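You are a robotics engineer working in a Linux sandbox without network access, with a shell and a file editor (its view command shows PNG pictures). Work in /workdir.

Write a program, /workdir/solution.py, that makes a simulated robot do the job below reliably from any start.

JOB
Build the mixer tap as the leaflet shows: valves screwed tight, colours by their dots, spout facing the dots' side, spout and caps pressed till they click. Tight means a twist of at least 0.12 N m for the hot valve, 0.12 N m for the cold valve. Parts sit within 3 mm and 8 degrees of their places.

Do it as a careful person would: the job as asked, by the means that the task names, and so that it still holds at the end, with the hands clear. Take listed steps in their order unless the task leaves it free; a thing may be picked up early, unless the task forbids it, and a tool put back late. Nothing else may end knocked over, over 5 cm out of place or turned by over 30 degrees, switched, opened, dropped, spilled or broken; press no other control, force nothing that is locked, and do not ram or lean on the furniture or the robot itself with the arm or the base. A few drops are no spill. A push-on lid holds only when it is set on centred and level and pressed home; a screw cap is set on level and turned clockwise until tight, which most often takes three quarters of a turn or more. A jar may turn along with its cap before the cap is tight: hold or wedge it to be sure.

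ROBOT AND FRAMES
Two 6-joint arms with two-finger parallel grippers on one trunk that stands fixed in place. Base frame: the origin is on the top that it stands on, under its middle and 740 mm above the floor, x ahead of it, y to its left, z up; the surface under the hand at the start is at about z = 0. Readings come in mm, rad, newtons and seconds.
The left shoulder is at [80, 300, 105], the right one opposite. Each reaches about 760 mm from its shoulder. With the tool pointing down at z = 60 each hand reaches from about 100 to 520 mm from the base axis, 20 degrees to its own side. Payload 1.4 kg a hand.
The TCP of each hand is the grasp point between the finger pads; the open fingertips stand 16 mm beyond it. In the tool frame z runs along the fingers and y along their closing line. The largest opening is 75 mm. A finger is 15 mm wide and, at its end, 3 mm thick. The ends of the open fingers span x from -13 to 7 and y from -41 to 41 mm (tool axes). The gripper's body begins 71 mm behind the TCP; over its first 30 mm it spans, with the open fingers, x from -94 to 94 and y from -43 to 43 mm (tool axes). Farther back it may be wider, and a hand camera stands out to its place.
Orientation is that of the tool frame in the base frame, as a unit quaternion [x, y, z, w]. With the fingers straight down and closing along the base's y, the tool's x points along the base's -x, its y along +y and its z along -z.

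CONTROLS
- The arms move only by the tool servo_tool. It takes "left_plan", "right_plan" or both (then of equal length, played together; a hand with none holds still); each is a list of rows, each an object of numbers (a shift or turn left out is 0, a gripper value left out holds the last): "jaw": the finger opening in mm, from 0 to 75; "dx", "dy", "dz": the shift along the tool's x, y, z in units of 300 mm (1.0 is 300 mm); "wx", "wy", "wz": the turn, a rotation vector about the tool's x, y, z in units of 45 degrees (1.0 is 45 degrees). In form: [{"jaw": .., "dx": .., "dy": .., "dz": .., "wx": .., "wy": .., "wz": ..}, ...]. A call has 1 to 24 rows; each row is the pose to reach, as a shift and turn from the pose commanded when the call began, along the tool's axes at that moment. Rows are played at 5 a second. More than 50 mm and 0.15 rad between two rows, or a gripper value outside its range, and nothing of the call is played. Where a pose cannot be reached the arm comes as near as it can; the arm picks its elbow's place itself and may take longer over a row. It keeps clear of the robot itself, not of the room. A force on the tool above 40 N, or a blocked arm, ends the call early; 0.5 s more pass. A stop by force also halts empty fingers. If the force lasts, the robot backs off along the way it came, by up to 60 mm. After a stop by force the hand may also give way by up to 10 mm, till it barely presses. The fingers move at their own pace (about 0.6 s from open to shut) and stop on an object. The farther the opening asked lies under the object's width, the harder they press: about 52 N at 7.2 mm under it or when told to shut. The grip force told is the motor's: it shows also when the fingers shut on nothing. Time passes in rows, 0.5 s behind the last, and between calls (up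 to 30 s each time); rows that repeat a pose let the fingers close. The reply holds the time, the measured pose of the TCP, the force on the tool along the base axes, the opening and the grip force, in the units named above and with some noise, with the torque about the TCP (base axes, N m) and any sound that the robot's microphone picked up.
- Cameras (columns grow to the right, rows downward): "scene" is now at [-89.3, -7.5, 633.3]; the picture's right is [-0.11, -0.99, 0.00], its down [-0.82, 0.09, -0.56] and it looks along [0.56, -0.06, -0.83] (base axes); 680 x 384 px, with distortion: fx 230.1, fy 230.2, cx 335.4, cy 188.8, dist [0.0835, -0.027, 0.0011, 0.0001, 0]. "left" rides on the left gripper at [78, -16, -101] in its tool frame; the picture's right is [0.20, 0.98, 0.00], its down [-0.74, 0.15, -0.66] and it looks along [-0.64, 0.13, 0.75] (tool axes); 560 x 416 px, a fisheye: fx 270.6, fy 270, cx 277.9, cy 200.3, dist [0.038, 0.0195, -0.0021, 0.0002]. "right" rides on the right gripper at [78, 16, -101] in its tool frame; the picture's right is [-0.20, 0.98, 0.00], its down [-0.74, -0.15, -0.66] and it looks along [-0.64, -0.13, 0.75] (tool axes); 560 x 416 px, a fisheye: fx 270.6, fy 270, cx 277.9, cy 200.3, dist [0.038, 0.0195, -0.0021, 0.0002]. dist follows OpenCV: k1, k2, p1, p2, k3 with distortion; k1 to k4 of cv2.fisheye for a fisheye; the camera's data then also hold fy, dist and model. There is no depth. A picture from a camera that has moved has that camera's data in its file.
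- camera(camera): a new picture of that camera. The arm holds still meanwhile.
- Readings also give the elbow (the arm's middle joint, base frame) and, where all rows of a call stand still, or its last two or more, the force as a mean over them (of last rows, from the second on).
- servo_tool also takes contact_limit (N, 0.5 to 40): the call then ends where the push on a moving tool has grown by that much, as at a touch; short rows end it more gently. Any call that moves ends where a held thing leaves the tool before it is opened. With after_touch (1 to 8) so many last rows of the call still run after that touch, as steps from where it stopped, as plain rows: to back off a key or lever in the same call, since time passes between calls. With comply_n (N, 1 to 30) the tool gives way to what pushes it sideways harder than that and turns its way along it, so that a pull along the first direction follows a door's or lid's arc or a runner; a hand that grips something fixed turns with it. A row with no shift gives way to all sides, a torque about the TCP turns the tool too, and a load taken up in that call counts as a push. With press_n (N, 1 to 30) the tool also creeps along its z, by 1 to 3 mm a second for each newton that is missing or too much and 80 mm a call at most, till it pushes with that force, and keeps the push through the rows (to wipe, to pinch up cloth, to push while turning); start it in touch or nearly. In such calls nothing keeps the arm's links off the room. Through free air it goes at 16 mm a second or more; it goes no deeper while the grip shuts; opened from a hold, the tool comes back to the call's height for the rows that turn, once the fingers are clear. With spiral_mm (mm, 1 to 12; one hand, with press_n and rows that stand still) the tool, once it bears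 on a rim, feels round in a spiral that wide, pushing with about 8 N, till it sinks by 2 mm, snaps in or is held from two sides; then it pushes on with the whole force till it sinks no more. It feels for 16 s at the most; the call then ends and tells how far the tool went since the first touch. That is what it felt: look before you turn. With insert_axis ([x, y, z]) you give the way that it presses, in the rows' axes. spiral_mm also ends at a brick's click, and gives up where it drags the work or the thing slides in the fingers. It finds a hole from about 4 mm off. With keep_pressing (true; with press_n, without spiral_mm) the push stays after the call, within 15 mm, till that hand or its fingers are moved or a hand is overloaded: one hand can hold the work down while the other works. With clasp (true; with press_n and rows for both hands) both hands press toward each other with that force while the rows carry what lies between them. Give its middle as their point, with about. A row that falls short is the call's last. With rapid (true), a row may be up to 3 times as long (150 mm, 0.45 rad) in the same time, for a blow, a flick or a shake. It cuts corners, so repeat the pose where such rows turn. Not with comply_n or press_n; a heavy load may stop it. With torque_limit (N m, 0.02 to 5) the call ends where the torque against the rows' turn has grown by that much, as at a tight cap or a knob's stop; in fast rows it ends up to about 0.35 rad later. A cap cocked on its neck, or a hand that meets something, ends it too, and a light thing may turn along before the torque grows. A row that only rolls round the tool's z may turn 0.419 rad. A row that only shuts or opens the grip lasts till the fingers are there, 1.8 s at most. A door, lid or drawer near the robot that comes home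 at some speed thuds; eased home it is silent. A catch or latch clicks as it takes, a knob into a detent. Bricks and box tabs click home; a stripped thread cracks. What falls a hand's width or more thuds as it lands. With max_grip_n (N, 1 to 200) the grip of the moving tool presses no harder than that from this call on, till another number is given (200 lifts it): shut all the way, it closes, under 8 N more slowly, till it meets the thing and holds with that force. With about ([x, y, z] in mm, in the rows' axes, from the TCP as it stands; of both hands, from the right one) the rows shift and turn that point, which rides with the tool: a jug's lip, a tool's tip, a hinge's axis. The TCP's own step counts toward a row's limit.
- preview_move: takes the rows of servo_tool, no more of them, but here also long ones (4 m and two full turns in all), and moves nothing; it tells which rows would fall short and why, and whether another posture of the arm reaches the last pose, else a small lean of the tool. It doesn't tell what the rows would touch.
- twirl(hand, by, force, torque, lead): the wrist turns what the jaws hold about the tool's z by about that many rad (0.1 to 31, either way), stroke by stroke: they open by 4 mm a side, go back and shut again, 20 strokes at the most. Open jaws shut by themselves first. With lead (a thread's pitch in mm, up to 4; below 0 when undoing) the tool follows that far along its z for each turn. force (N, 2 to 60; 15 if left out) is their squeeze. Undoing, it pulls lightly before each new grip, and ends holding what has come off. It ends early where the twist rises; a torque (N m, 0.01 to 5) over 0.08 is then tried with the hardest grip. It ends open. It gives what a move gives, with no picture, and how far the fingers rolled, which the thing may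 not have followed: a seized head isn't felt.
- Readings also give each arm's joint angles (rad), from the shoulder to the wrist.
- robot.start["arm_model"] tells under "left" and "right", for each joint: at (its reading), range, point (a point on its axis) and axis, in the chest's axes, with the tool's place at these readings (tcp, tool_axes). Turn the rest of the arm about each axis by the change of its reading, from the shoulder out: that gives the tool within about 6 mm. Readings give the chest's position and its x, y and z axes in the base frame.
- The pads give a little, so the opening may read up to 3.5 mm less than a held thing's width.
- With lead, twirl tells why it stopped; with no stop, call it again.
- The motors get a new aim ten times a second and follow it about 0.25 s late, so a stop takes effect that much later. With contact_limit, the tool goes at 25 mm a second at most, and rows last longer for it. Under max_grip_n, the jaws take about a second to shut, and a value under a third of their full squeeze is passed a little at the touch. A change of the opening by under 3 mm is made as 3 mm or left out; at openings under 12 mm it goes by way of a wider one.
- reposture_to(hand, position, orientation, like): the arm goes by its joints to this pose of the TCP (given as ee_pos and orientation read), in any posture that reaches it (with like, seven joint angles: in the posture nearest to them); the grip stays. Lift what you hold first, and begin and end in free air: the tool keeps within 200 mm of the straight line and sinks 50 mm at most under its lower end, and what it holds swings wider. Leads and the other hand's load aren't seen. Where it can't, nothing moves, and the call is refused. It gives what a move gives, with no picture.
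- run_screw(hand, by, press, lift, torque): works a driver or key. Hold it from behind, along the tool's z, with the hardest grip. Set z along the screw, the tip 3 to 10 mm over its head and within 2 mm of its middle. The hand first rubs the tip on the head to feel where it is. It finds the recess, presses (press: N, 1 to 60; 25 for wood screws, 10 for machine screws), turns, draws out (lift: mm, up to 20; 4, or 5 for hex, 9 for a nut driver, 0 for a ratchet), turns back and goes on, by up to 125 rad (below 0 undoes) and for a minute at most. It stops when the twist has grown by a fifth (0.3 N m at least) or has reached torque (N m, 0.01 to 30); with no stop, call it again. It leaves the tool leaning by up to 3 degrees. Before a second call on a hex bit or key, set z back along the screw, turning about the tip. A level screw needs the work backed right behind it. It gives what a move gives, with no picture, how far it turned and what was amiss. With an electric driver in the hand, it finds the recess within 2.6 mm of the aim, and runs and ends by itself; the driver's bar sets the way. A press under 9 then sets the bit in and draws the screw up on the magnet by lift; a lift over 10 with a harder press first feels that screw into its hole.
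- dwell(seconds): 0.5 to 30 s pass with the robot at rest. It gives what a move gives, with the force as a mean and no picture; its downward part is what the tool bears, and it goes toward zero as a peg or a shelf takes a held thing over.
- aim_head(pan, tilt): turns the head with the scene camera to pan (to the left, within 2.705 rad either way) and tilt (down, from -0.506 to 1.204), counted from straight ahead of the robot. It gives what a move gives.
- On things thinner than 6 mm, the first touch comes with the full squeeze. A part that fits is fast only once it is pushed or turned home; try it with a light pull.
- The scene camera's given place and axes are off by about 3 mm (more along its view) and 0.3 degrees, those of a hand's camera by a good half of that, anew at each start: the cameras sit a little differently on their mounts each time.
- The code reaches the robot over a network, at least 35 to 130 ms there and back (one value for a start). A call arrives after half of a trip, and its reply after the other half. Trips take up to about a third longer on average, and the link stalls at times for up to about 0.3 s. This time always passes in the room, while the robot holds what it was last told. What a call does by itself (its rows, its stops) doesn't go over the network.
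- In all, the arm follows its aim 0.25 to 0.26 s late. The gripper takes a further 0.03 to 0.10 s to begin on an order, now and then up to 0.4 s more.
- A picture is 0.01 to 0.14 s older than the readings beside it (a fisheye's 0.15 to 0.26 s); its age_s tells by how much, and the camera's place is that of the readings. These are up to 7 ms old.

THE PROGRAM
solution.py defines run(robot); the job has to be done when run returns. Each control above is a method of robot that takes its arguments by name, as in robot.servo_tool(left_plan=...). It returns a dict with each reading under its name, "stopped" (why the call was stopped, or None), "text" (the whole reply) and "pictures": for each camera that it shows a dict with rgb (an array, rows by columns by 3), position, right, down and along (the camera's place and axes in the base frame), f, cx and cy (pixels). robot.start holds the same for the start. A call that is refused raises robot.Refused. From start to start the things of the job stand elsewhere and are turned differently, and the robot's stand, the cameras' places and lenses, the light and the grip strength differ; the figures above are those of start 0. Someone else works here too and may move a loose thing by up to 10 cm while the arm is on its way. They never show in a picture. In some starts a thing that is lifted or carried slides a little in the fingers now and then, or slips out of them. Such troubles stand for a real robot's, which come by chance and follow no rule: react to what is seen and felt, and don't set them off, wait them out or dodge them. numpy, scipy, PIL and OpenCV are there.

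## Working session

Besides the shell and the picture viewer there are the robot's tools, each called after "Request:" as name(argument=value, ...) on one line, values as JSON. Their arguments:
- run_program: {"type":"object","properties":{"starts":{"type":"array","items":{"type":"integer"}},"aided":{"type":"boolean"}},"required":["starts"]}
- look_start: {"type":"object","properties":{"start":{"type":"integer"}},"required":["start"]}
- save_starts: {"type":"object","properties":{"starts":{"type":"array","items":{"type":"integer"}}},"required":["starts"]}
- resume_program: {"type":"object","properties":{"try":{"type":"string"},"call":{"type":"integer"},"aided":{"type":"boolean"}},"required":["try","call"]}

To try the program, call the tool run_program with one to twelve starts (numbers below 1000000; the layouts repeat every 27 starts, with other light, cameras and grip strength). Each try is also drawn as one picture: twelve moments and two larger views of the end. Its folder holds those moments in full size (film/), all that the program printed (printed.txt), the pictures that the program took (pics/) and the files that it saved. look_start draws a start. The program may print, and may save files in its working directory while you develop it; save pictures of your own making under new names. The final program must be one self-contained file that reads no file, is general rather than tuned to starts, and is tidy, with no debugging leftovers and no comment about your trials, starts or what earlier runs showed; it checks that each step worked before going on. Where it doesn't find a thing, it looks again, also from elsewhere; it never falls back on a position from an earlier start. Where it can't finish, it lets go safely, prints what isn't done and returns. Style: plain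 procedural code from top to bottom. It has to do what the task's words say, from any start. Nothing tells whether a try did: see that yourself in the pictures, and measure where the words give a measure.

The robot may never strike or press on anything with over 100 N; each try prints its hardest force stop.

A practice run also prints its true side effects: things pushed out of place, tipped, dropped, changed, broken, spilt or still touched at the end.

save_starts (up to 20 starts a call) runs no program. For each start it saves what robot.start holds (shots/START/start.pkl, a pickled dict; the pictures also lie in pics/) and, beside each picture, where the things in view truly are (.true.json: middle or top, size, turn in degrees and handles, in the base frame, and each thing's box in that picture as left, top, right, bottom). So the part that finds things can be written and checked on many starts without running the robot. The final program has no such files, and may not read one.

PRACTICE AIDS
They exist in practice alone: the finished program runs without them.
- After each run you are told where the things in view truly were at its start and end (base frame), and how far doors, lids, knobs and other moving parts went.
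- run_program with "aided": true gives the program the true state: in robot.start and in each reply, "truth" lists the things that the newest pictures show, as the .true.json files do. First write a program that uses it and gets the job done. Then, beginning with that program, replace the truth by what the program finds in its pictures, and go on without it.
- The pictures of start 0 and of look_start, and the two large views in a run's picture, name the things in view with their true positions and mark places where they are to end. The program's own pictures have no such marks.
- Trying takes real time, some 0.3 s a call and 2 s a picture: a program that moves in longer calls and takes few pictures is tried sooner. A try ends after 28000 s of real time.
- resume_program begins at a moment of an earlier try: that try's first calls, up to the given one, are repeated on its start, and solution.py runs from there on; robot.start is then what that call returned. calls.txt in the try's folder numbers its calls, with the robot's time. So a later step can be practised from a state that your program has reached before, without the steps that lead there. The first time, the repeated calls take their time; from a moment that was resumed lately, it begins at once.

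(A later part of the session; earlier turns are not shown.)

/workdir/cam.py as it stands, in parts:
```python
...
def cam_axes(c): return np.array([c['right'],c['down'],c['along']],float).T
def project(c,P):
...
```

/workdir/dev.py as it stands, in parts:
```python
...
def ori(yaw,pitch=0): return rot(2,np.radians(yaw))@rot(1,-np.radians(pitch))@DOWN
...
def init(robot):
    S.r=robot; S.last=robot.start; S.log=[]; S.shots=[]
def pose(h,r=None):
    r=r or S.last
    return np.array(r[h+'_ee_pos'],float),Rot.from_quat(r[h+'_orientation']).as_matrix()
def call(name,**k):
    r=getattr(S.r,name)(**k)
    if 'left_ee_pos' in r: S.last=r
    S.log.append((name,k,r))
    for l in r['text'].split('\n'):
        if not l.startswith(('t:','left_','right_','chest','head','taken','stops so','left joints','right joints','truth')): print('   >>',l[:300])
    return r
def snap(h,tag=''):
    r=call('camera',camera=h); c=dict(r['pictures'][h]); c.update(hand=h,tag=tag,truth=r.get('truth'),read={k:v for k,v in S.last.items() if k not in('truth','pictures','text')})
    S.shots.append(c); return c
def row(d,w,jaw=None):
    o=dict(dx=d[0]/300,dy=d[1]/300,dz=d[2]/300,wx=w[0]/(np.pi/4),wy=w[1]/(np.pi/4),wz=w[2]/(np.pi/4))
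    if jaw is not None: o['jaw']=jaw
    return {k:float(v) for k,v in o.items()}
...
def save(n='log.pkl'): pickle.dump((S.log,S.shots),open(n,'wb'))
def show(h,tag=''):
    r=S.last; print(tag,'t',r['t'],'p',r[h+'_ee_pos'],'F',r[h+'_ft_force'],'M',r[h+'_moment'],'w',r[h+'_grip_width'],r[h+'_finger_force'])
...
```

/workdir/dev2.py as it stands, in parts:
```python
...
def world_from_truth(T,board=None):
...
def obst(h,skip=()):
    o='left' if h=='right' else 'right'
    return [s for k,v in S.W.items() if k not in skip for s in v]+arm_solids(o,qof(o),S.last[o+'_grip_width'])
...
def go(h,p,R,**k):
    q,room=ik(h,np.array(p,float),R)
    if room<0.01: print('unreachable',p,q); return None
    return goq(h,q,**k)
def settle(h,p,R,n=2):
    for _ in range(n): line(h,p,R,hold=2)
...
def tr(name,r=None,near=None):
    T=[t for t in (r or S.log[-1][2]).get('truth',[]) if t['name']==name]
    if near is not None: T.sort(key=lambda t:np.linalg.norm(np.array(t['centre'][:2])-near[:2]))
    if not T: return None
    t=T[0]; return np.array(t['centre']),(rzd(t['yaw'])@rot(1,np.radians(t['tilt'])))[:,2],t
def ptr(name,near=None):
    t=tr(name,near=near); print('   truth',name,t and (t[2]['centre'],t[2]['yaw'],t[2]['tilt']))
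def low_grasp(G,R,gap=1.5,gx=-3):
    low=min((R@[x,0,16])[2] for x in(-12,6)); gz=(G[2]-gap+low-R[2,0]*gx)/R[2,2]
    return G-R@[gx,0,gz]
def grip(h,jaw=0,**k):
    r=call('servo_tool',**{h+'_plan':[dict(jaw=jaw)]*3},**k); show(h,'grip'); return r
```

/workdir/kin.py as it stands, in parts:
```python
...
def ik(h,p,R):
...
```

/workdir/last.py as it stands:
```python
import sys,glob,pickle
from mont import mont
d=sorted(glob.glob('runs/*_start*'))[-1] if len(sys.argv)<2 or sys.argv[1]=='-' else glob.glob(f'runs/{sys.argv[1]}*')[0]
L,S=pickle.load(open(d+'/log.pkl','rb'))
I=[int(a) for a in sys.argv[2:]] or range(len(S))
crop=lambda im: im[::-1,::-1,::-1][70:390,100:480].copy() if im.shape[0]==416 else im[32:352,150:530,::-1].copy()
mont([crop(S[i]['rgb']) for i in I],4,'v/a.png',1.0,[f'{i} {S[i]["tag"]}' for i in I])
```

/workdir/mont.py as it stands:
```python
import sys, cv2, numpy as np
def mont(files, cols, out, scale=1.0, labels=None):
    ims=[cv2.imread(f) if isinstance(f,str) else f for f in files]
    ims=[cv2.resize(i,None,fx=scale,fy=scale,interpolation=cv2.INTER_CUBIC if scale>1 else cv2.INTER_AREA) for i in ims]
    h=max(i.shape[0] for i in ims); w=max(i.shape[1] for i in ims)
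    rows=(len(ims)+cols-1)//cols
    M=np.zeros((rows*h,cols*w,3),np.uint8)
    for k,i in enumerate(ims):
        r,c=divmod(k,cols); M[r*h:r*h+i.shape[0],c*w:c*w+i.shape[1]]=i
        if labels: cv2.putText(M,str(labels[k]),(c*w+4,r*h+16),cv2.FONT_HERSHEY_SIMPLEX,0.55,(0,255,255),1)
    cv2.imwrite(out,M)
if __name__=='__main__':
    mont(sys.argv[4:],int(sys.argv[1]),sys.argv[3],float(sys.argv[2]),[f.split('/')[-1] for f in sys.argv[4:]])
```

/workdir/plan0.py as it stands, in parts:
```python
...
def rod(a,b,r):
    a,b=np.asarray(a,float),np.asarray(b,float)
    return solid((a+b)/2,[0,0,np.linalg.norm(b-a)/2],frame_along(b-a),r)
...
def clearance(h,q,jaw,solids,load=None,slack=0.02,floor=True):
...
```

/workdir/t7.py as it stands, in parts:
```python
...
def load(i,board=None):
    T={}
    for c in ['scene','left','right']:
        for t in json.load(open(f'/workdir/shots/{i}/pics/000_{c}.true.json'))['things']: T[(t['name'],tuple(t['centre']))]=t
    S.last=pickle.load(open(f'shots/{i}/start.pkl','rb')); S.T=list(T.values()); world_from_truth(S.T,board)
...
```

View /workdir/v/a.png

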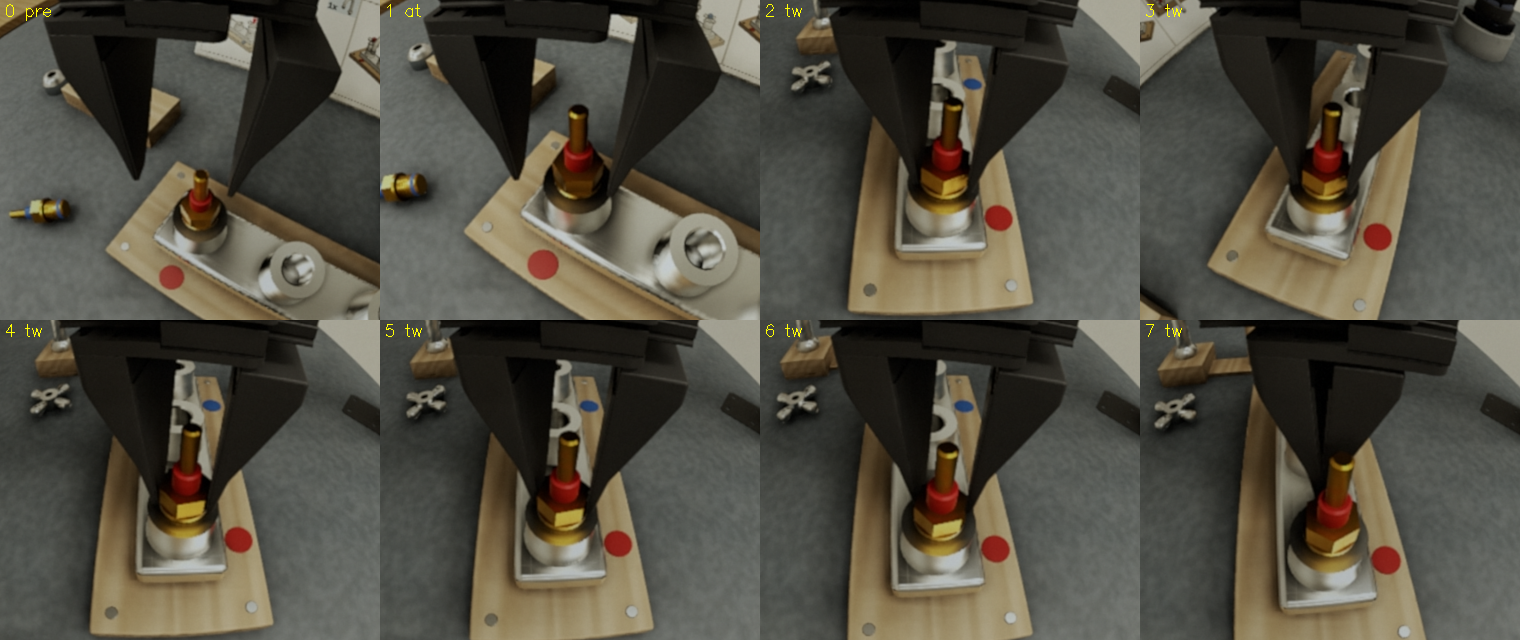

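```bash
cd /workdir && python3 - <<'E'
import pickle,numpy as np,cv2
from cam import *
from mont import mont
L,S=pickle.load(open('/workdir/runs/005_start0/log.pkl','rb'))
ims=[];lab=[]
P={'cap':(496,410,6),'cover':(363,332,13),'handle':(153,114,9)}
for i,s in enumerate(S):
    if s['tag'] not in P: continue
    c=np.array(P[s['tag']]); d=np.linalg.norm(c-s['position'])
    u=project(s,(c-s['position'])@cam_axes(s)); r=int(40*270/d)
    im=cv2.getRectSubPix(s['rgb'],(2*r,2*r),tuple(map(float,u)))[::-1,::-1,::-1]
    ims.append(cv2.resize(im,(220,220),interpolation=cv2.INTER_CUBIC)); lab.append(f'{i} {d:.0f}')
mont(ims,7,'v/a.png',1,lab)
E
```

```text
(no output)
```

View /workdir/v/a.png

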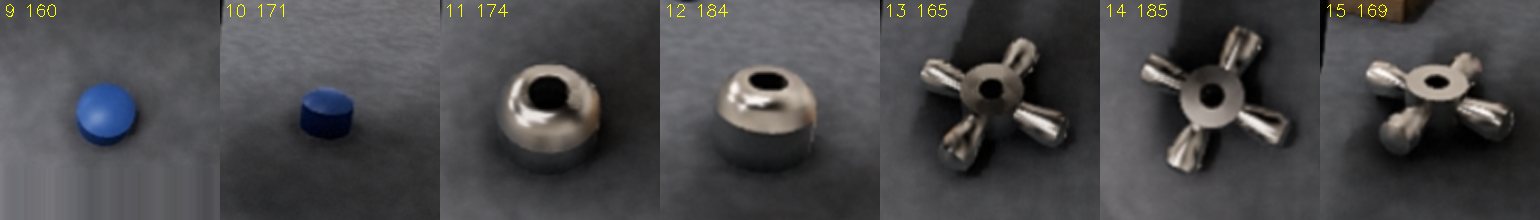

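```bash
cd /workdir && cat > dev3.py <<'E'
S.aim={}
def sync(h): S.aim[h]=pose(h)
def cplay(h,poses,jaw=None,hold=0,**k):
    poses=list(poses)+[poses[-1]]*hold
    while poses:
        p0,R0=S.aim[h]; part=poses[:24]; poses=poses[24:]
        rows=[row(R0.T@(p-p0),Rot.from_matrix(R0.T@R).as_rotvec(),jaw) for p,R in part]
        r=call('servo_tool',**{h+'_plan':rows},**k); S.aim[h]=part[-1]
        if r['stopped']: sync(h); break
    return r
def cline(h,p,R=None,jaw=None,step=10,hold=2,**k):
    p0,R0=S.aim[h]; p=np.array(p,float); R=R0 if R is None else R; w=Rot.from_matrix(R0.T@R).as_rotvec()
    n=max(1,int(np.ceil(max(np.linalg.norm(p-p0)/step,np.linalg.norm(w)/0.1))))
    return cplay(h,[(p0+(p-p0)*i/n,R0@Rot.from_rotvec(w*i/n).as_matrix()) for i in range(1,n+1)],jaw,hold,**k)
def plan_upright(h,c,gz,jaw,dst,skip,pitches=(0,10,20,30,40),yaws=range(-180,180,15),dyaws=range(-180,180,15),up=35):
    out=[]; O=obst(h,skip)
    for pt in pitches:
        A=[];B=[]
        for y in yaws:
            R=ori(y,pt); p=low_grasp(c*[1,1,0]+[0,0,gz],R); q,room=ik(h,np.array([p,p+[0,0,30]]),np.array([R,R]))
            if room.min()>.03: A.append((min(clearance(h,q,jaw,O,floor=False).min(),8)+5*min(room.min(),.3),y,p,R))
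        if not A: continue
        a=max(A,key=lambda a:a[0]); o=a[3].T@(c*[1,1,0]-a[2])
        for y in dyaws:
            R=ori(y,pt); p=dst-R@o; q,room=ik(h,np.array([p,p+[0,0,up]]),np.array([R,R]))
            if room.min()>.03: B.append((min(clearance(h,q,jaw,O).min(),8)+5*min(room.min(),.3),y,p,R))
        if B: b=max(B,key=lambda a:a[0]); out.append((a[0]+b[0]-pt/30,pt,a,b))
    o=max(out,key=lambda a:a[0]); print('plan',o[0],o[1],o[2][:2],o[3][:2]); return o[2][2:],o[3][2:]
E
cat > e4.py <<'E'
def put(h,N,key,c,gz,jaw,zb,up,yaws=range(-180,180,15),dyaws=range(-180,180,15),pitches=(0,10,20,30,40),press=0):
    dst=np.array([378,166,zb]); (p,R),(P,R1)=plan_upright(h,c,gz,jaw,dst,[key,'hot valve'],yaws=yaws,dyaws=dyaws,up=up,pitches=pitches)
    go(h,p+[0,0,45],R,jaw=jaw); settle(h,p+[0,0,30],R,1); snap(h,'pre'); t=tr(N,near=c); ptr(N,c)
    sync(h); cline(h,p); show(h,'down'); grip(h,0,max_grip_n=30); snap(h,'grip'); cline(h,p+[0,0,40]); snap(h,'held'); ptr(N,c); show(h)
    del S.W[key]
    go(h,P+[0,0,up+8],R1,load=np.array([[0,0,5,22]])); settle(h,P+[0,0,up+4],R1); snap(h,'above'); ptr(N,dst); show(h)
    t=tr(N,near=dst); P=P+(dst-t[0])*[1,1,0]; settle(h,P+[0,0,up+2],R1); sync(h); snap(h,'above2'); ptr(N,dst)
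    for z in list(np.arange(up-4,-1,-4))+[-3,-6]:
        cline(h,P+[0,0,z]); show(h,z); ptr(N,dst)
    snap(h,'down'); ptr(N,dst)
    for z in range(press):
        cline(h,P+[0,0,-10-4*z]); show(h,-10-4*z); ptr(N,dst)
    grip(h,jaw); cline(h,P+[0,0,up+10]); snap(h,'off'); ptr(N,dst)
def run(robot):
    init(robot); h='left'; N='hot valve'
    S.last=call('dwell',seconds=.5)
    T=pickle.load(open('/workdir/T22.pkl','rb')); world_from_truth(T)
    S.W[N]=[rod([378,166,60],[378,166,112],8)]
    grip(h,45); sync(h); cline(h,pose(h)[0]+[0,0,40])
    put(h,'valve cover','valve cover0',np.array([639,321,13.]),10,60,61,52)
    print('CALL',len(S.log))
    put(h,'cross handle','cross handle1',np.array([468,494,9.]),8,50,88,25,yaws=range(-137,180,90),dyaws=range(-180,180,90),press=3)
    print('CALL',len(S.log))
    put(h,'index cap','index cap7',np.array([611,450,6.]),6,45,105,10,press=8)
    save()
E
cat kin.py cam.py dev.py plan0.py dev2.py dev3.py e4.py > solution.py
```

```text
(no output)
```

Request:
resume_program(try="010_start22", call=102, aided=true)

```text
start 22: the program ran to its end; ended at 300 s after 98 calls; force stops 4, the hardest at 59 N; side effects: none; picture: runs/012_start22/film.png
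truly, at the start (base frame, mm): valve cover middle [639.0, 321.0, 13.0], turned 62.0 degrees; cross handle middle [468.0, 494.0, 9.0], turned -2.0 degrees; valve cover middle [160.0, -34.0, 13.0], turned 105.0 degrees; cross handle middle [354.0, -54.0, 9.0], turned -161.0 degrees; hot valve middle [315.0, 275.0, 11.0], turned 111.0 degrees; index cap middle [69.0, -149.0, 6.0], turned 7.0 degrees; cold valve middle [431.0, 318.0, 11.0], turned 84.0 degrees; index cap middle [611.0, 450.0, 6.0], turned -106.0 degrees; spout middle [260.0, -104.0, 88.0], turned -135.0 degrees; tap leaflet middle [593.0, -114.0, 133.0], turned -131.0 degrees
truly, at the end (base frame, mm): valve cover middle [378.0, 166.0, 75.0], turned -17.0 degrees; cross handle middle [378.0, 166.0, 97.0], turned -33.0 degrees; valve cover middle [160.0, -34.0, 13.0], turned 105.0 degrees; cross handle middle [354.0, -54.0, 9.0], turned -161.0 degrees; index cap middle [69.0, -149.0, 6.0], turned 7.0 degrees; cold valve middle [431.0, 318.0, 11.0], turned 84.0 degrees; index cap middle [378.0, 166.0, 112.0], turned -180.0 degrees; spout middle [260.0, -104.0, 88.0], turned -135.0 degrees; tap leaflet middle [593.0, -114.0, 133.0], turned -131.0 degrees
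 -0.01, 0.01] w 17.8 28.8
   truth index cap ([378.0, 166.0, 115.0], 177.0, 2)
2 t 284.0 p [377.4, 173.5, 127.2] F [1.9, -0.5, 6.1] M [0.05, 0.06, 0.03] w 17.8 28.3
   truth index cap ([379.0, 166.0, 112.0], 178.0, 2)
-3 t 285.1 p [376.8, 172.7, 125.9] F [-3.5, 1.4, 13.2] M [0.0, -0.04, -0.05] w 17.8 28.4
   truth index cap ([379.0, 166.0, 112.0], 178.0, 1)
-6 t 286.3 p [376.7, 172.5, 125.0] F [-2.3, 3.6, 19.5] M [-0.04, 0.05, 0.0] w 17.8 28.4
   truth index cap ([379.0, 166.0, 112.0], 178.0, 1)
   truth index cap ([379.0, 166.0, 112.0], 178.0, 1)
-10 t 287.6 p [375.9, 172.7, 123.5] F [-1.8, 5.1, 24.1] M [-0.05, 0.13, 0.03] w 17.8 28.4
   truth index cap ([379.0, 166.0, 112.0], 178.0, 1)
-14 t 288.7 p [375.3, 172.9, 119.9] F [-2.3, 4.8, 24.8] M [-0.02, 0.17, -0.02] w 17.8 28.1
   truth index cap ([379.0, 166.0, 112.0], 178.0, 1)
-18 t 289.9 p [374.9, 172.8, 118.5] F [-2.8, 7.6, 29.4] M [-0.06, 0.1, -0.04] w 17.8 28.6
   truth index cap ([379.0, 166.0, 112.0], 178.0, 1)
-22 t 291.1 p [374.5, 172.5, 117.1] F [-3.0, 8.6, 35.4] M [0.01, 0.26, 0.0] w 18.2 29.3
   truth index cap ([378.0, 166.0, 112.0], 178.0, 1)
   >> stopped in row 2 (left hand): the force on the tool passed its limit at 45 N (the readings are from after the stop); the commanded pose is now the measured one
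-26 t 292.0 p [376.0, 172.3, 124.2] F [-2.7, 4.5, 15.4] M [0.09, 0.12, 0.01] w 18.2 30.1
   truth index cap ([379.0, 166.0, 112.0], 178.0, 1)
   >> stopped in row 4 (left hand): the force on the tool passed its limit at 55 N (the readings are from after the stop); the commanded pose is now the measured one
-30 t 293.2 p [375.2, 172.7, 124.6] F [-3.3, 5.3, 16.2] M [0.09, 0.07, 0.07] w 18.2 29.7
   truth index cap ([378.0, 166.0, 112.0], 179.0, 1)
   >> stopped in row 4 (left hand): the force on the tool passed its limit at 59 N (the readings are from after the stop); the commanded pose is now the measured one
-34 t 294.4 p [374.6, 173.1, 125.1] F [-4.0, 3.9, 15.6] M [0.14, 0.1, 0.03] w 18.2 30.2
   truth index cap ([378.0, 166.0, 113.0], 179.0, 0)
   >> stopped in row 3 (left hand): the force on the tool passed its limit at 54 N (the readings are from after the stop); the commanded pose is now the measured one
-38 t 295.6 p [374.1, 173.8, 125.2] F [-3.4, 5.3, 14.5] M [0.12, 0.2, 0.04] w 18.2 29.8
   truth index cap ([378.0, 166.0, 113.0], -180.0, 1)
grip t 298.2 p [374.8, 174.7, 127.4] F [-0.1, 0.5, -1.0] M [-0.04, 0.01, 0.02] w 45.1 0.2
   truth index cap ([378.0, 166.0, 112.0], -180.0, 1)
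```

```bash
cd /workdir && cut -c1-170 runs/012_start22/printed.txt | head -120 | paste - - | cut -c1-200; python3 last.py - 1 3 5 6 8 9 11 13 15 17 19 20 >/dev/null; python3 -c "
import cv2; a=cv2.imread('v/a.png'); cv2.imwrite('v/a.png',cv2.resize(a,None,fx=.8,fy=.8,interpolation=cv2.INTER_AREA))"
```

```text
grip t 182.7 p [377.2, 160.4, 83.1] F [-2.1, 0.9, -0.7] M [-0.07, -0.01, 0.01] w 44.4 0.1	plan 18.0 30 (9.5, -15) (9.5, -90)
   truth valve cover ([639.0, 321.0, 13.0], 62.0, 0)	down t 190.8 p [635.6, 323.1, 26.3] F [5.3, 1.1, 10.1] M [-0.2, 0.26, -0.05] w 59.5 0.1
grip t 193.0 p [633.8, 320.4, 25.7] F [3.8, 0.6, 8.4] M [-0.12, 0.2, 0.0] w 35.3 26.9	   truth valve cover ([622.0, 317.0, 28.0], 59.0, 3)
 t 194.8 p [634.7, 321.2, 59.6] F [-8.6, -1.3, -1.2] M [0.0, -0.1, -0.02] w 35.3 26.5	   truth valve cover ([380.0, 171.0, 128.0], -16.0, 2)
 t 201.0 p [378.5, 174.4, 136.3] F [0.0, 1.0, 0.6] M [0.01, 0.03, 0.01] w 35.3 26.3	   truth valve cover ([377.0, 166.0, 125.0], -16.0, 2)
48 t 204.6 p [376.0, 169.0, 128.2] F [-0.5, -0.8, -0.4] M [-0.02, 0.02, 0.02] w 35.3 27.1	   truth valve cover ([378.0, 166.0, 120.0], -16.0, 2)
44 t 205.8 p [375.9, 168.9, 124.7] F [1.0, 0.4, -0.5] M [-0.03, 0.02, -0.03] w 35.3 26.8	   truth valve cover ([378.0, 166.0, 116.0], -16.0, 2)
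40 t 207.0 p [375.2, 169.2, 120.3] F [0.7, -0.2, 0.4] M [0.03, 0.02, 0.03] w 35.3 26.6	   truth valve cover ([377.0, 166.0, 112.0], -16.0, 2)
36 t 208.1 p [375.0, 169.3, 115.7] F [2.1, -0.2, 1.1] M [-0.01, 0.02, 0.0] w 35.3 27.1	   truth valve cover ([377.0, 166.0, 107.0], -16.0, 2)
32 t 209.3 p [375.3, 169.8, 112.7] F [1.2, -0.7, 0.4] M [-0.01, 0.0, 0.03] w 35.3 26.5	   truth valve cover ([377.0, 166.0, 104.0], -16.0, 2)
28 t 210.5 p [375.2, 169.2, 108.2] F [0.3, -0.7, 0.2] M [-0.01, 0.02, 0.03] w 35.3 26.7	   truth valve cover ([377.0, 166.0, 100.0], -16.0, 2)
24 t 211.7 p [375.2, 169.1, 104.4] F [1.3, 0.2, -0.4] M [-0.03, -0.01, 0.02] w 35.3 26.6	   truth valve cover ([378.0, 166.0, 96.0], -16.0, 2)
20 t 212.8 p [375.1, 168.8, 100.4] F [0.5, -0.4, 0.5] M [-0.02, 0.0, -0.01] w 35.3 26.7	   truth valve cover ([377.0, 166.0, 92.0], -16.0, 2)
16 t 214.0 p [375.3, 168.8, 96.7] F [0.8, -1.2, 1.0] M [0.0, 0.02, 0.01] w 35.3 26.7	   truth valve cover ([378.0, 166.0, 88.0], -16.0, 2)
12 t 215.2 p [376.2, 168.9, 92.8] F [0.0, 0.3, 0.5] M [-0.02, 0.02, -0.01] w 35.3 27.3	   truth valve cover ([378.0, 165.0, 84.0], -16.0, 2)
8 t 216.3 p [375.6, 168.9, 88.8] F [-0.6, -0.3, 1.1] M [-0.01, 0.04, 0.01] w 35.3 26.7	   truth valve cover ([378.0, 166.0, 80.0], -16.0, 2)
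4 t 217.5 p [375.7, 168.7, 84.6] F [0.3, -0.3, 1.3] M [0.02, 0.01, -0.03] w 35.3 26.8	   truth valve cover ([378.0, 165.0, 76.0], -16.0, 2)
0 t 218.7 p [375.8, 169.4, 83.5] F [-1.5, 1.6, 9.2] M [0.13, -0.12, 0.02] w 35.3 27.3	   truth valve cover ([378.0, 165.0, 76.0], -16.0, 2)
-3 t 219.9 p [375.4, 169.0, 83.0] F [-0.1, 1.5, 13.8] M [0.16, -0.12, 0.07] w 35.3 26.9	   truth valve cover ([378.0, 166.0, 76.0], -16.0, 2)
-6 t 221.0 p [375.0, 168.6, 82.2] F [-1.3, 2.3, 20.3] M [0.15, -0.21, 0.08] w 35.3 26.6	   truth valve cover ([378.0, 166.0, 76.0], -15.0, 2)
   truth valve cover ([378.0, 166.0, 76.0], -15.0, 2)	grip t 222.6 p [364.3, 169.1, 82.0] F [-5.2, 4.6, 23.2] M [0.15, -0.39, 0.17] w 59.8 0.2
   truth valve cover ([378.0, 166.0, 75.0], -17.0, 0)	CALL 37
plan 18.666666666666668 10 (9.5, 43) (9.5, 0)	   truth cross handle ([468.0, 494.0, 9.0], -2.0, 0)
down t 232.8 p [464.3, 489.8, 21.0] F [4.2, 2.9, 7.2] M [-0.16, 0.02, 0.0] w 50.4 0.1	grip t 234.2 p [464.8, 489.1, 20.6] F [-0.3, 0.9, 5.1] M [-0.2, 0.02, 0.0] w 44.4 28.5
   truth cross handle ([472.0, 493.0, 44.0], 7.0, 0)	 t 236.1 p [465.5, 490.2, 57.0] F [-2.7, -0.5, -1.6] M [-0.03, -0.03, -0.01] w 44.4 27.9
   truth cross handle ([390.0, 175.0, 126.0], -36.0, 1)	 t 242.9 p [373.7, 165.4, 136.8] F [-3.5, 0.5, -1.7] M [-0.02, 0.02, -0.01] w 44.4 28.1
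   truth cross handle ([378.0, 168.0, 124.0], -36.0, 1)	21 t 246.5 p [361.3, 157.1, 127.8] F [1.9, -1.5, 0.7] M [0.02, 0.05, 0.03] w 44.4 27.6
   truth cross handle ([378.0, 167.0, 118.0], -36.0, 4)	17 t 247.7 p [361.4, 157.2, 123.9] F [2.3, -1.5, 0.3] M [-0.02, 0.04, 0.01] w 44.4 28.1
   truth cross handle ([378.0, 167.0, 114.0], -36.0, 4)	13 t 248.9 p [361.4, 156.9, 119.2] F [2.7, -1.3, 0.9] M [0.0, 0.05, 0.0] w 44.4 27.4
   truth cross handle ([378.0, 167.0, 109.0], -36.0, 4)	9 t 250.1 p [361.6, 156.7, 116.0] F [2.8, -0.7, 0.6] M [0.02, 0.08, -0.03] w 44.4 27.9
   truth cross handle ([378.0, 166.0, 106.0], -36.0, 4)	5 t 251.2 p [361.7, 157.0, 112.0] F [-0.3, -0.9, 0.8] M [-0.01, 0.06, 0.04] w 44.4 27.9
   truth cross handle ([378.0, 166.0, 102.0], -36.0, 4)	1 t 252.4 p [361.9, 157.0, 108.6] F [0.1, -0.3, -0.2] M [0.01, 0.09, -0.04] w 44.4 27.5
   truth cross handle ([378.0, 166.0, 99.0], -36.0, 4)	-3 t 253.6 p [361.6, 156.5, 107.1] F [3.8, -1.5, 9.8] M [0.11, 0.1, -0.03] w 44.4 27.2
   truth cross handle ([378.0, 166.0, 98.0], -36.0, 4)	-6 t 254.8 p [361.6, 156.9, 105.8] F [2.1, -2.3, 14.8] M [0.17, 0.15, -0.03] w 44.4 27.3
   truth cross handle ([378.0, 166.0, 98.0], -35.0, 4)	   truth cross handle ([378.0, 166.0, 98.0], -35.0, 4)
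-10 t 256.1 p [361.7, 156.6, 103.0] F [-1.5, 0.8, 13.1] M [0.14, 0.07, 0.0] w 44.1 28.9	   truth cross handle ([378.0, 166.0, 98.0], -34.0, 4)
-14 t 257.8 p [362.2, 156.3, 100.5] F [0.6, -1.6, 18.7] M [0.16, -0.06, -0.03] w 43.0 28.1	   truth cross handle ([378.0, 166.0, 98.0], -30.0, 3)
-18 t 258.9 p [362.2, 156.4, 99.5] F [-1.7, -0.9, 23.4] M [0.18, -0.11, -0.05] w 43.0 27.8	   truth cross handle ([378.0, 166.0, 98.0], -30.0, 3)
grip t 260.1 p [359.8, 157.5, 91.2] F [-1.8, 1.1, 2.0] M [-0.03, 0.05, 0.01] w 50.0 0.1	   truth cross handle ([379.0, 166.0, 97.0], -34.0, 1)
CALL 67	plan 18.0 30 (9.5, -15) (9.5, -90)
   truth index cap ([611.0, 450.0, 6.0], -106.0, 0)	down t 268.8 p [599.9, 452.8, 25.7] F [-7.6, -3.3, 5.7] M [0.17, -0.01, 0.08] w 45.1 0.0
grip t 271.2 p [601.0, 453.1, 26.1] F [-1.6, 0.0, 7.0] M [-0.02, 0.11, -0.06] w 17.8 28.8	   truth index cap ([608.0, 443.0, 39.0], -107.0, 0)
 t 273.0 p [601.2, 453.3, 61.1] F [-4.7, -2.4, -1.1] M [0.02, -0.05, 0.02] w 17.8 28.8	   truth index cap ([379.0, 169.0, 122.0], 178.0, 2)
 t 279.1 p [377.9, 176.1, 136.9] F [1.4, 1.1, 0.6] M [0.01, 0.01, -0.01] w 17.8 28.6	   truth index cap ([378.0, 166.0, 120.0], 177.0, 2)
6 t 282.8 p [376.9, 173.8, 129.7] F [0.0, -0.2, 0.2] M [-0.01, -0.01, 0.01] w 17.8 28.8	   truth index cap ([378.0, 166.0, 115.0], 177.0, 2)
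2 t 284.0 p [377.4, 173.5, 127.2] F [1.9, -0.5, 6.1] M [0.05, 0.06, 0.03] w 17.8 28.3	   truth index cap ([379.0, 166.0, 112.0], 178.0, 2)
-3 t 285.1 p [376.8, 172.7, 125.9] F [-3.5, 1.4, 13.2] M [0.0, -0.04, -0.05] w 17.8 28.4	   truth index cap ([379.0, 166.0, 112.0], 178.0, 1)
-6 t 286.3 p [376.7, 172.5, 125.0] F [-2.3, 3.6, 19.5] M [-0.04, 0.05, 0.0] w 17.8 28.4	   truth index cap ([379.0, 166.0, 112.0], 178.0, 1)
   truth index cap ([379.0, 166.0, 112.0], 178.0, 1)	-10 t 287.6 p [375.9, 172.7, 123.5] F [-1.8, 5.1, 24.1] M [-0.05, 0.13, 0.03] w 17.8 28.4
   truth index cap ([379.0, 166.0, 112.0], 178.0, 1)	-14 t 288.7 p [375.3, 172.9, 119.9] F [-2.3, 4.8, 24.8] M [-0.02, 0.17, -0.02] w 17.8 28.1
   truth index cap ([379.0, 166.0, 112.0], 178.0, 1)	-18 t 289.9 p [374.9, 172.8, 118.5] F [-2.8, 7.6, 29.4] M [-0.06, 0.1, -0.04] w 17.8 28.6
   truth index cap ([379.0, 166.0, 112.0], 178.0, 1)	-22 t 291.1 p [374.5, 172.5, 117.1] F [-3.0, 8.6, 35.4] M [0.01, 0.26, 0.0] w 18.2 29.3
   truth index cap ([378.0, 166.0, 112.0], 178.0, 1)	   >> stopped in row 2 (left hand): the force on the tool passed its limit at 45 N (the readings are from after the stop); the commanded pose is no
-26 t 292.0 p [376.0, 172.3, 124.2] F [-2.7, 4.5, 15.4] M [0.09, 0.12, 0.01] w 18.2 30.1	   truth index cap ([379.0, 166.0, 112.0], 178.0, 1)
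   >> stopped in row 4 (left hand): the force on the tool passed its limit at 55 N (the readings are from after the stop); the commanded pose is now the measured one	-30 t 293.2 p [375.2, 172.7, 124.6
   truth index cap ([378.0, 166.0, 112.0], 179.0, 1)	   >> stopped in row 4 (left hand): the force on the tool passed its limit at 59 N (the readings are from after the stop); the commanded pose is no
-34 t 294.4 p [374.6, 173.1, 125.1] F [-4.0, 3.9, 15.6] M [0.14, 0.1, 0.03] w 18.2 30.2	   truth index cap ([378.0, 166.0, 113.0], 179.0, 0)
   >> stopped in row 3 (left hand): the force on the tool passed its limit at 54 N (the readings are from after the stop); the commanded pose is now the measured one	-38 t 295.6 p [374.1, 173.8, 125.2
   truth index cap ([378.0, 166.0, 113.0], -180.0, 1)	grip t 298.2 p [374.8, 174.7, 127.4] F [-0.1, 0.5, -1.0] M [-0.04, 0.01, 0.02] w 45.1 0.2
   truth index cap ([378.0, 166.0, 112.0], -180.0, 1)	
```

View /workdir/v/a.png

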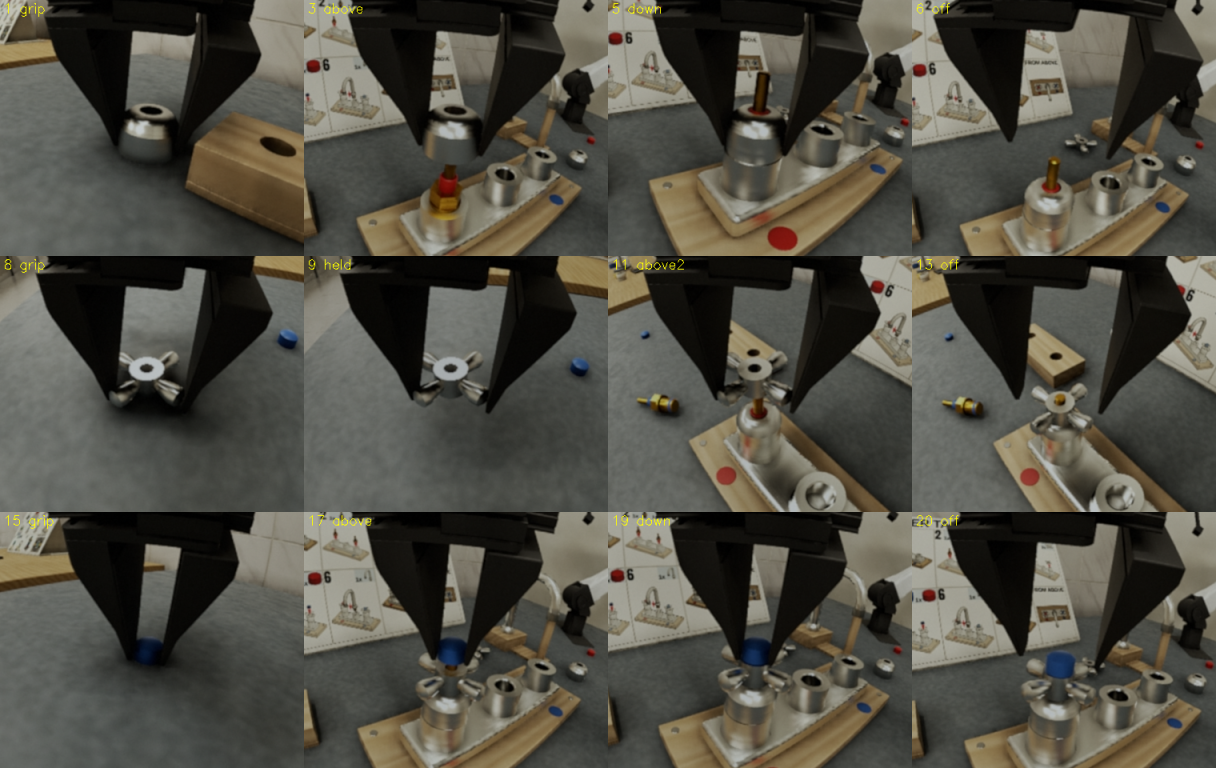

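```bash
cd /workdir && python3 - <<'E'
import pickle
L,S=pickle.load(open('runs/012_start22/log.pkl','rb'))
keys=set()
for i,(n,k,r) in enumerate(L):
    keys|=set(r.keys())
    if 'click' in r['text'] or 'sound' in r['text'].lower() or 'heard' in r['text']: print(i,[l for l in r['text'].split('\n') if 'click' in l or 'sound' in l.lower() or 'heard' in l])
print(keys)
for i in (82,83,88): print(i,[l[:200] for l in L[i][2]['text'].split('\n') if not l.startswith(('right_','truth'))])
E
tail -22 runs/012_start22/calls.txt | paste - - - -
```

```text
{'left_grip_width', 'text', 'left_moment', 'right_ee_pos', 'left_ft_force', 'taken', 'chest axes', 'truth', 'pictures', 'head pan, tilt', 'stopped in row 2 (left hand)', 'left_finger_force', 'right_finger_force', 'stops so far', 'right_elbow', 'right_grip_width', 'right_orientation', 'left_elbow', 'right_joint angles', 'left_joint angles', 'right_mean force', 'stopped in row 3 (left hand)', 'stopped', 'right_ft_force', 'right_moment', 'stopped in row 4 (left hand)', 'left_ee_pos', 'left_orientation', 'chest position', 'left_mean force', 't', "left joints allow a turn about the tool's z of"}
82 ['t: 282.8', 'left_ee_pos: [376.9, 173.8, 129.7]', 'left_orientation: [0.683, 0.682, -0.184, 0.185]', 'left_ft_force: [0.0, -0.2, 0.2]', 'left_mean force: [0.97, 0.18, 1.41]', 'left_moment: [-0.01, -0.01, 0.01]', 'left_grip_width: 17.8', 'left_finger_force: 28.8', 'left_joint angles: [0.25, 0.168, 0.0, 1.628, 1.203, 1.063, -1.286]', 'left_elbow: [122.1, 284.0, 365.1]', "left joints allow a turn about the tool's z of: [0.698, -3.491]", 'chest position: [-0.1, -0.0, 105.0]', 'chest axes: [[1.0, 0.0, 0.0], [0.0, 1.0, 0.0], [0.0, 0.0, 1.0]]', 'head pan, tilt: [0.274, 1.035]']
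83 ['t: 284.0', 'left_ee_pos: [377.4, 173.5, 127.2]', 'left_orientation: [0.683, 0.682, -0.184, 0.185]', 'left_ft_force: [1.9, -0.5, 6.1]', 'left_mean force: [2.13, 0.15, 6.8]', 'left_moment: [0.05, 0.06, 0.03]', 'left_grip_width: 17.8', 'left_finger_force: 28.3', 'left_joint angles: [0.25, 0.169, 0.0, 1.637, 1.19, 1.061, -1.285]', 'left_elbow: [122.9, 284.0, 364.9]', "left joints allow a turn about the tool's z of: [0.698, -3.491]", 'chest position: [-0.1, -0.0, 105.0]', 'chest axes: [[1.0, 0.0, 0.0001], [0.0, 1.0, 0.0], [-0.0001, 0.0, 1.0]]', 'head pan, tilt: [0.274, 1.035]']
88 ['t: 288.7', 'left_ee_pos: [375.3, 172.9, 119.9]', 'left_orientation: [0.682, 0.682, -0.186, 0.189]', 'left_ft_force: [-2.3, 4.8, 24.8]', 'left_mean force: [-1.89, 5.03, 24.38]', 'left_moment: [-0.02, 0.17, -0.02]', 'left_grip_width: 17.8', 'left_finger_force: 28.1', 'left_joint angles: [0.248, 0.157, 0.0, 1.682, 1.152, 1.052, -1.283]', 'left_elbow: [118.8, 285.0, 365.9]', "left joints allow a turn about the tool's z of: [0.698, -3.491]", 'chest position: [-0.1, -0.0, 105.0]', 'chest axes: [[1.0, 0.0, 0.0003], [0.0, 1.0, 0.0001], [-0.0003, -0.0001, 1.0]]', 'head pan, tilt: [0.274, 1.035]']
179 277.9 s servo_tool	180 279.1 s servo_tool	181 279.2 s camera	182 280.4 s servo_tool
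183 281.5 s servo_tool	184 281.6 s camera	185 282.8 s servo_tool	186 284.0 s servo_tool
187 285.1 s servo_tool	188 286.3 s servo_tool	189 286.4 s camera	190 287.6 s servo_tool
191 288.7 s servo_tool	192 289.9 s servo_tool	193 291.1 s servo_tool	194 292.0 s servo_tool
195 293.2 s servo_tool	196 294.4 s servo_tool	197 295.6 s servo_tool	198 298.2 s servo_tool
199 299.6 s servo_tool	200 299.7 s camera		
```

```bash
cd /workdir && cat > e5.py <<'E'
def run(robot):
    init(robot); h='left'; N='index cap'
    S.last=call('dwell',seconds=.5)
    T=pickle.load(open('/workdir/T22.pkl','rb')); world_from_truth(T)
    S.W['hot valve']=[rod([378,166,60],[378,166,118],8)]
    dst=np.array([378,166,118.]); R=ori(-30); P=dst-R@[-3,0,16]
    go(h,P+[0,0,12],R); grip(h,0); settle(h,P+[0,0,6],R); sync(h); snap(h,'above')
    for z in range(2,-24,-2):
        r=cline(h,P+[0,0,z]); show(h,z); ptr(N,dst)
        if r['stopped']: break
    snap(h,'down'); cline(h,P+[0,0,8]); snap(h,'up')
    grip(h,45); cline(h,P+[0,0,-9]); grip(h,0,max_grip_n=20)
    for z in range(-6,12,3):
        r=cline(h,P+[0,0,z]); show(h,z); ptr(N,dst)
    snap(h,'pull')
    save()
E
cat kin.py cam.py dev.py plan0.py dev2.py dev3.py e5.py > solution.py
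```

```text
(no output)
```

Request:
resume_program(try="012_start22", call=200, aided=true)

```text
start 22: the program ran to its end; ended at 339 s after 32 calls; force stops 4, the hardest at 62 N; side effects: mixer cold cap is still touched; picture: runs/013_start22/film.png
truly, at the start (base frame, mm): valve cover middle [639.0, 321.0, 13.0], turned 62.0 degrees; cross handle middle [468.0, 494.0, 9.0], turned -2.0 degrees; valve cover middle [160.0, -34.0, 13.0], turned 105.0 degrees; cross handle middle [354.0, -54.0, 9.0], turned -161.0 degrees; hot valve middle [315.0, 275.0, 11.0], turned 111.0 degrees; index cap middle [69.0, -149.0, 6.0], turned 7.0 degrees; cold valve middle [431.0, 318.0, 11.0], turned 84.0 degrees; index cap middle [611.0, 450.0, 6.0], turned -106.0 degrees; spout middle [260.0, -104.0, 88.0], turned -135.0 degrees; tap leaflet middle [593.0, -114.0, 133.0], turned -131.0 degrees
truly, at the end (base frame, mm): valve cover middle [378.0, 166.0, 75.0], turned -16.0 degrees; cross handle middle [378.0, 167.0, 97.0], turned -35.0 degrees; valve cover middle [160.0, -34.0, 13.0], turned 105.0 degrees; cross handle middle [354.0, -54.0, 9.0], turned -161.0 degrees; hot valve middle [378.0, 166.0, 77.0], turned 109.0 degrees; index cap middle [69.0, -149.0, 6.0], turned 7.0 degrees; cold valve middle [431.0, 318.0, 11.0], turned 84.0 degrees; index cap middle [390.0, 164.0, 129.0], turned 179.0 degrees; spout middle [260.0, -104.0, 88.0], turned -135.0 degrees; tap leaflet middle [593.0, -114.0, 133.0], turned -131.0 degrees
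h index cap ([378.0, 166.0, 112.0], 179.0, 1)
-4 t 313.4 p [371.1, 169.0, 132.7] F [4.5, -1.0, 5.7] M [0.0, 0.03, 0.0] w 0.0 22.4
   truth index cap ([378.0, 166.0, 112.0], 179.0, 1)
-6 t 314.5 p [371.3, 169.3, 132.2] F [4.8, -2.5, 10.3] M [-0.04, 0.04, -0.02] w 0.0 23.1
   truth index cap ([378.0, 167.0, 112.0], 179.0, 1)
-8 t 315.7 p [371.5, 169.6, 131.8] F [4.5, -2.7, 13.9] M [-0.05, 0.09, 0.02] w 0.0 22.6
   truth index cap ([378.0, 167.0, 112.0], 179.0, 1)
-10 t 316.9 p [371.2, 169.8, 131.2] F [4.4, -1.7, 16.2] M [0.02, 0.02, -0.01] w 0.0 22.8
   truth index cap ([378.0, 167.0, 112.0], 179.0, 1)
-12 t 318.0 p [371.2, 169.3, 130.8] F [3.3, -0.9, 19.2] M [-0.03, 0.05, 0.04] w 0.0 23.4
   truth index cap ([378.0, 167.0, 112.0], 179.0, 1)
-14 t 319.2 p [371.6, 169.6, 130.0] F [4.0, -1.7, 22.0] M [-0.02, 0.03, -0.01] w 0.0 22.2
   truth index cap ([378.0, 167.0, 112.0], 179.0, 2)
-16 t 320.4 p [370.5, 169.8, 128.9] F [4.2, -1.4, 24.1] M [-0.02, -0.01, 0.03] w 0.0 22.6
   truth index cap ([378.0, 167.0, 112.0], 179.0, 2)
-18 t 321.6 p [370.6, 170.1, 128.4] F [4.4, -1.4, 27.0] M [-0.05, 0.02, -0.01] w 0.0 22.0
   truth index cap ([378.0, 167.0, 112.0], 180.0, 2)
-20 t 322.8 p [370.4, 169.8, 126.6] F [4.8, -1.9, 29.5] M [-0.04, 0.0, -0.02] w 0.0 22.5
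   truth index cap ([378.0, 167.0, 112.0], 180.0, 2)
-22 t 323.9 p [370.4, 170.1, 125.7] F [4.2, -1.6, 30.3] M [-0.03, -0.06, 0.0] w 0.0 22.5
   truth index cap ([378.0, 167.0, 112.0], 180.0, 2)
grip t 327.4 p [380.7, 163.7, 141.0] F [-0.1, -0.3, -0.8] M [-0.1, -0.3, -0.01] w 45.5 0.0
grip t 331.9 p [369.1, 166.3, 126.0] F [-0.6, -1.7, -0.2] M [-0.02, 0.04, -0.01] w 18.2 16.5
-6 t 333.1 p [369.4, 166.4, 129.0] F [-3.4, 0.1, -1.6] M [-0.02, -0.02, -0.05] w 18.2 16.3
   truth index cap ([379.0, 167.0, 116.0], 179.0, 3)
-3 t 334.3 p [370.2, 166.8, 132.0] F [-2.8, 0.1, -0.4] M [-0.04, -0.02, 0.01] w 18.2 16.5
   truth index cap ([380.0, 167.0, 119.0], 179.0, 3)
0 t 335.4 p [370.1, 167.0, 135.0] F [-2.3, 0.5, -1.7] M [-0.09, 0.0, 0.03] w 18.2 16.5
   truth index cap ([379.0, 168.0, 122.0], 179.0, 3)
3 t 336.6 p [373.6, 165.9, 137.5] F [-2.8, 0.9, -1.8] M [-0.09, -0.1, 0.02] w 18.2 16.3
   truth index cap ([384.0, 166.0, 124.0], 179.0, 3)
6 t 337.8 p [375.8, 164.8, 139.9] F [-2.1, 0.6, -1.2] M [-0.11, -0.15, -0.03] w 18.2 15.8
   truth index cap ([386.0, 165.0, 126.0], 179.0, 3)
9 t 339.0 p [379.4, 163.0, 142.6] F [-0.3, 0.4, -0.4] M [-0.18, -0.23, 0.03] w 18.2 16.8
   truth index cap ([390.0, 164.0, 129.0], 179.0, 4)
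```

```bash
cd /workdir && head -12 runs/013_start22/printed.txt | cut -c1-150; python3 - <<'E'
import pickle
L,S=pickle.load(open('runs/013_start22/log.pkl','rb'))
for n,k,r in L[:10]:
    if n=='servo_tool': print(len(k['left_plan']),{a:round(b*300,1) for a,b in k['left_plan'][-1].items() if a[0]=='d'},r['left_ee_pos'],r['left_ft_force'],r['left_joint angles'])
E
python3 last.py - ; python3 -c "
import cv2; a=cv2.imread('v/a.png'); cv2.imwrite('v/a.png',cv2.resize(a,None,fx=.8,fy=.8,interpolation=cv2.INTER_AREA))"
```

```text
grip t 306.3 p [380.3, 164.9, 144.1] F [0.6, 0.7, 0.2] M [-0.07, -0.13, 0.01] w 0.0 22.3
2 t 309.8 p [373.5, 168.6, 137.2] F [-0.7, 0.0, 0.6] M [-0.05, -0.07, 0.02] w 0.0 22.0
   truth index cap ([378.0, 166.0, 112.0], 179.0, 1)
0 t 311.0 p [372.1, 168.5, 135.2] F [1.3, 0.3, 0.5] M [-0.01, -0.06, -0.01] w 0.0 22.0
   truth index cap ([378.0, 166.0, 112.0], 179.0, 1)
-2 t 312.2 p [371.0, 169.2, 133.5] F [4.9, -2.3, 3.1] M [0.0, 0.06, 0.03] w 0.0 22.0
   truth index cap ([378.0, 166.0, 112.0], 179.0, 1)
-4 t 313.4 p [371.1, 169.0, 132.7] F [4.5, -1.0, 5.7] M [0.0, 0.03, 0.0] w 0.0 22.4
   truth index cap ([378.0, 166.0, 112.0], 179.0, 1)
-6 t 314.5 p [371.3, 169.3, 132.2] F [4.8, -2.5, 10.3] M [-0.04, 0.04, -0.02] w 0.0 23.1
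   truth index cap ([378.0, 167.0, 112.0], 179.0, 1)
-8 t 315.7 p [371.5, 169.6, 131.8] F [4.5, -2.7, 13.9] M [-0.05, 0.09, 0.02] w 0.0 22.6
16 {'dx': -10.1, 'dy': -0.6, 'dz': -5.1} [381.1, 164.6, 144.0] [-2.9, 2.3, -3.1] [0.414, 0.466, 0.0, 1.169, 1.485, 1.574, -0.11]
3 {} [380.3, 164.9, 144.1] [0.6, 0.7, 0.2] [0.414, 0.463, 0.0, 1.173, 1.485, 1.573, -0.11]
3 {'dx': 5.6, 'dy': -0.2, 'dz': 4.0} [376.4, 167.9, 140.7] [0.9, 0.1, -0.1] [0.41, 0.459, 0.0, 1.196, 1.485, 1.573, -0.112]
3 {'dx': 0.7, 'dy': -0.8, 'dz': 0.7} [373.4, 169.1, 139.4] [2.5, -1.3, 0.0] [0.41, 0.456, 0.0, 1.21, 1.485, 1.573, -0.112]
3 {'dx': -2.6, 'dy': -0.4, 'dz': 3.4} [373.5, 168.6, 137.2] [-0.7, 0.0, 0.6] [0.412, 0.459, 0.0, 1.211, 1.484, 1.573, -0.112]
3 {'dx': -0.0, 'dy': 0.0, 'dz': 2.0} [372.1, 168.5, 135.2] [1.3, 0.3, 0.5] [0.414, 0.461, 0.0, 1.218, 1.484, 1.573, -0.112]
3 {'dx': -0.0, 'dy': 0.0, 'dz': 2.0} [371.0, 169.2, 133.5] [4.9, -2.3, 3.1] [0.412, 0.461, 0.0, 1.229, 1.48, 1.573, -0.112]
3 {'dx': -0.0, 'dy': 0.0, 'dz': 2.0} [371.1, 169.0, 132.7] [4.5, -1.0, 5.7] [0.414, 0.452, 0.0, 1.241, 1.47, 1.573, -0.112]
```

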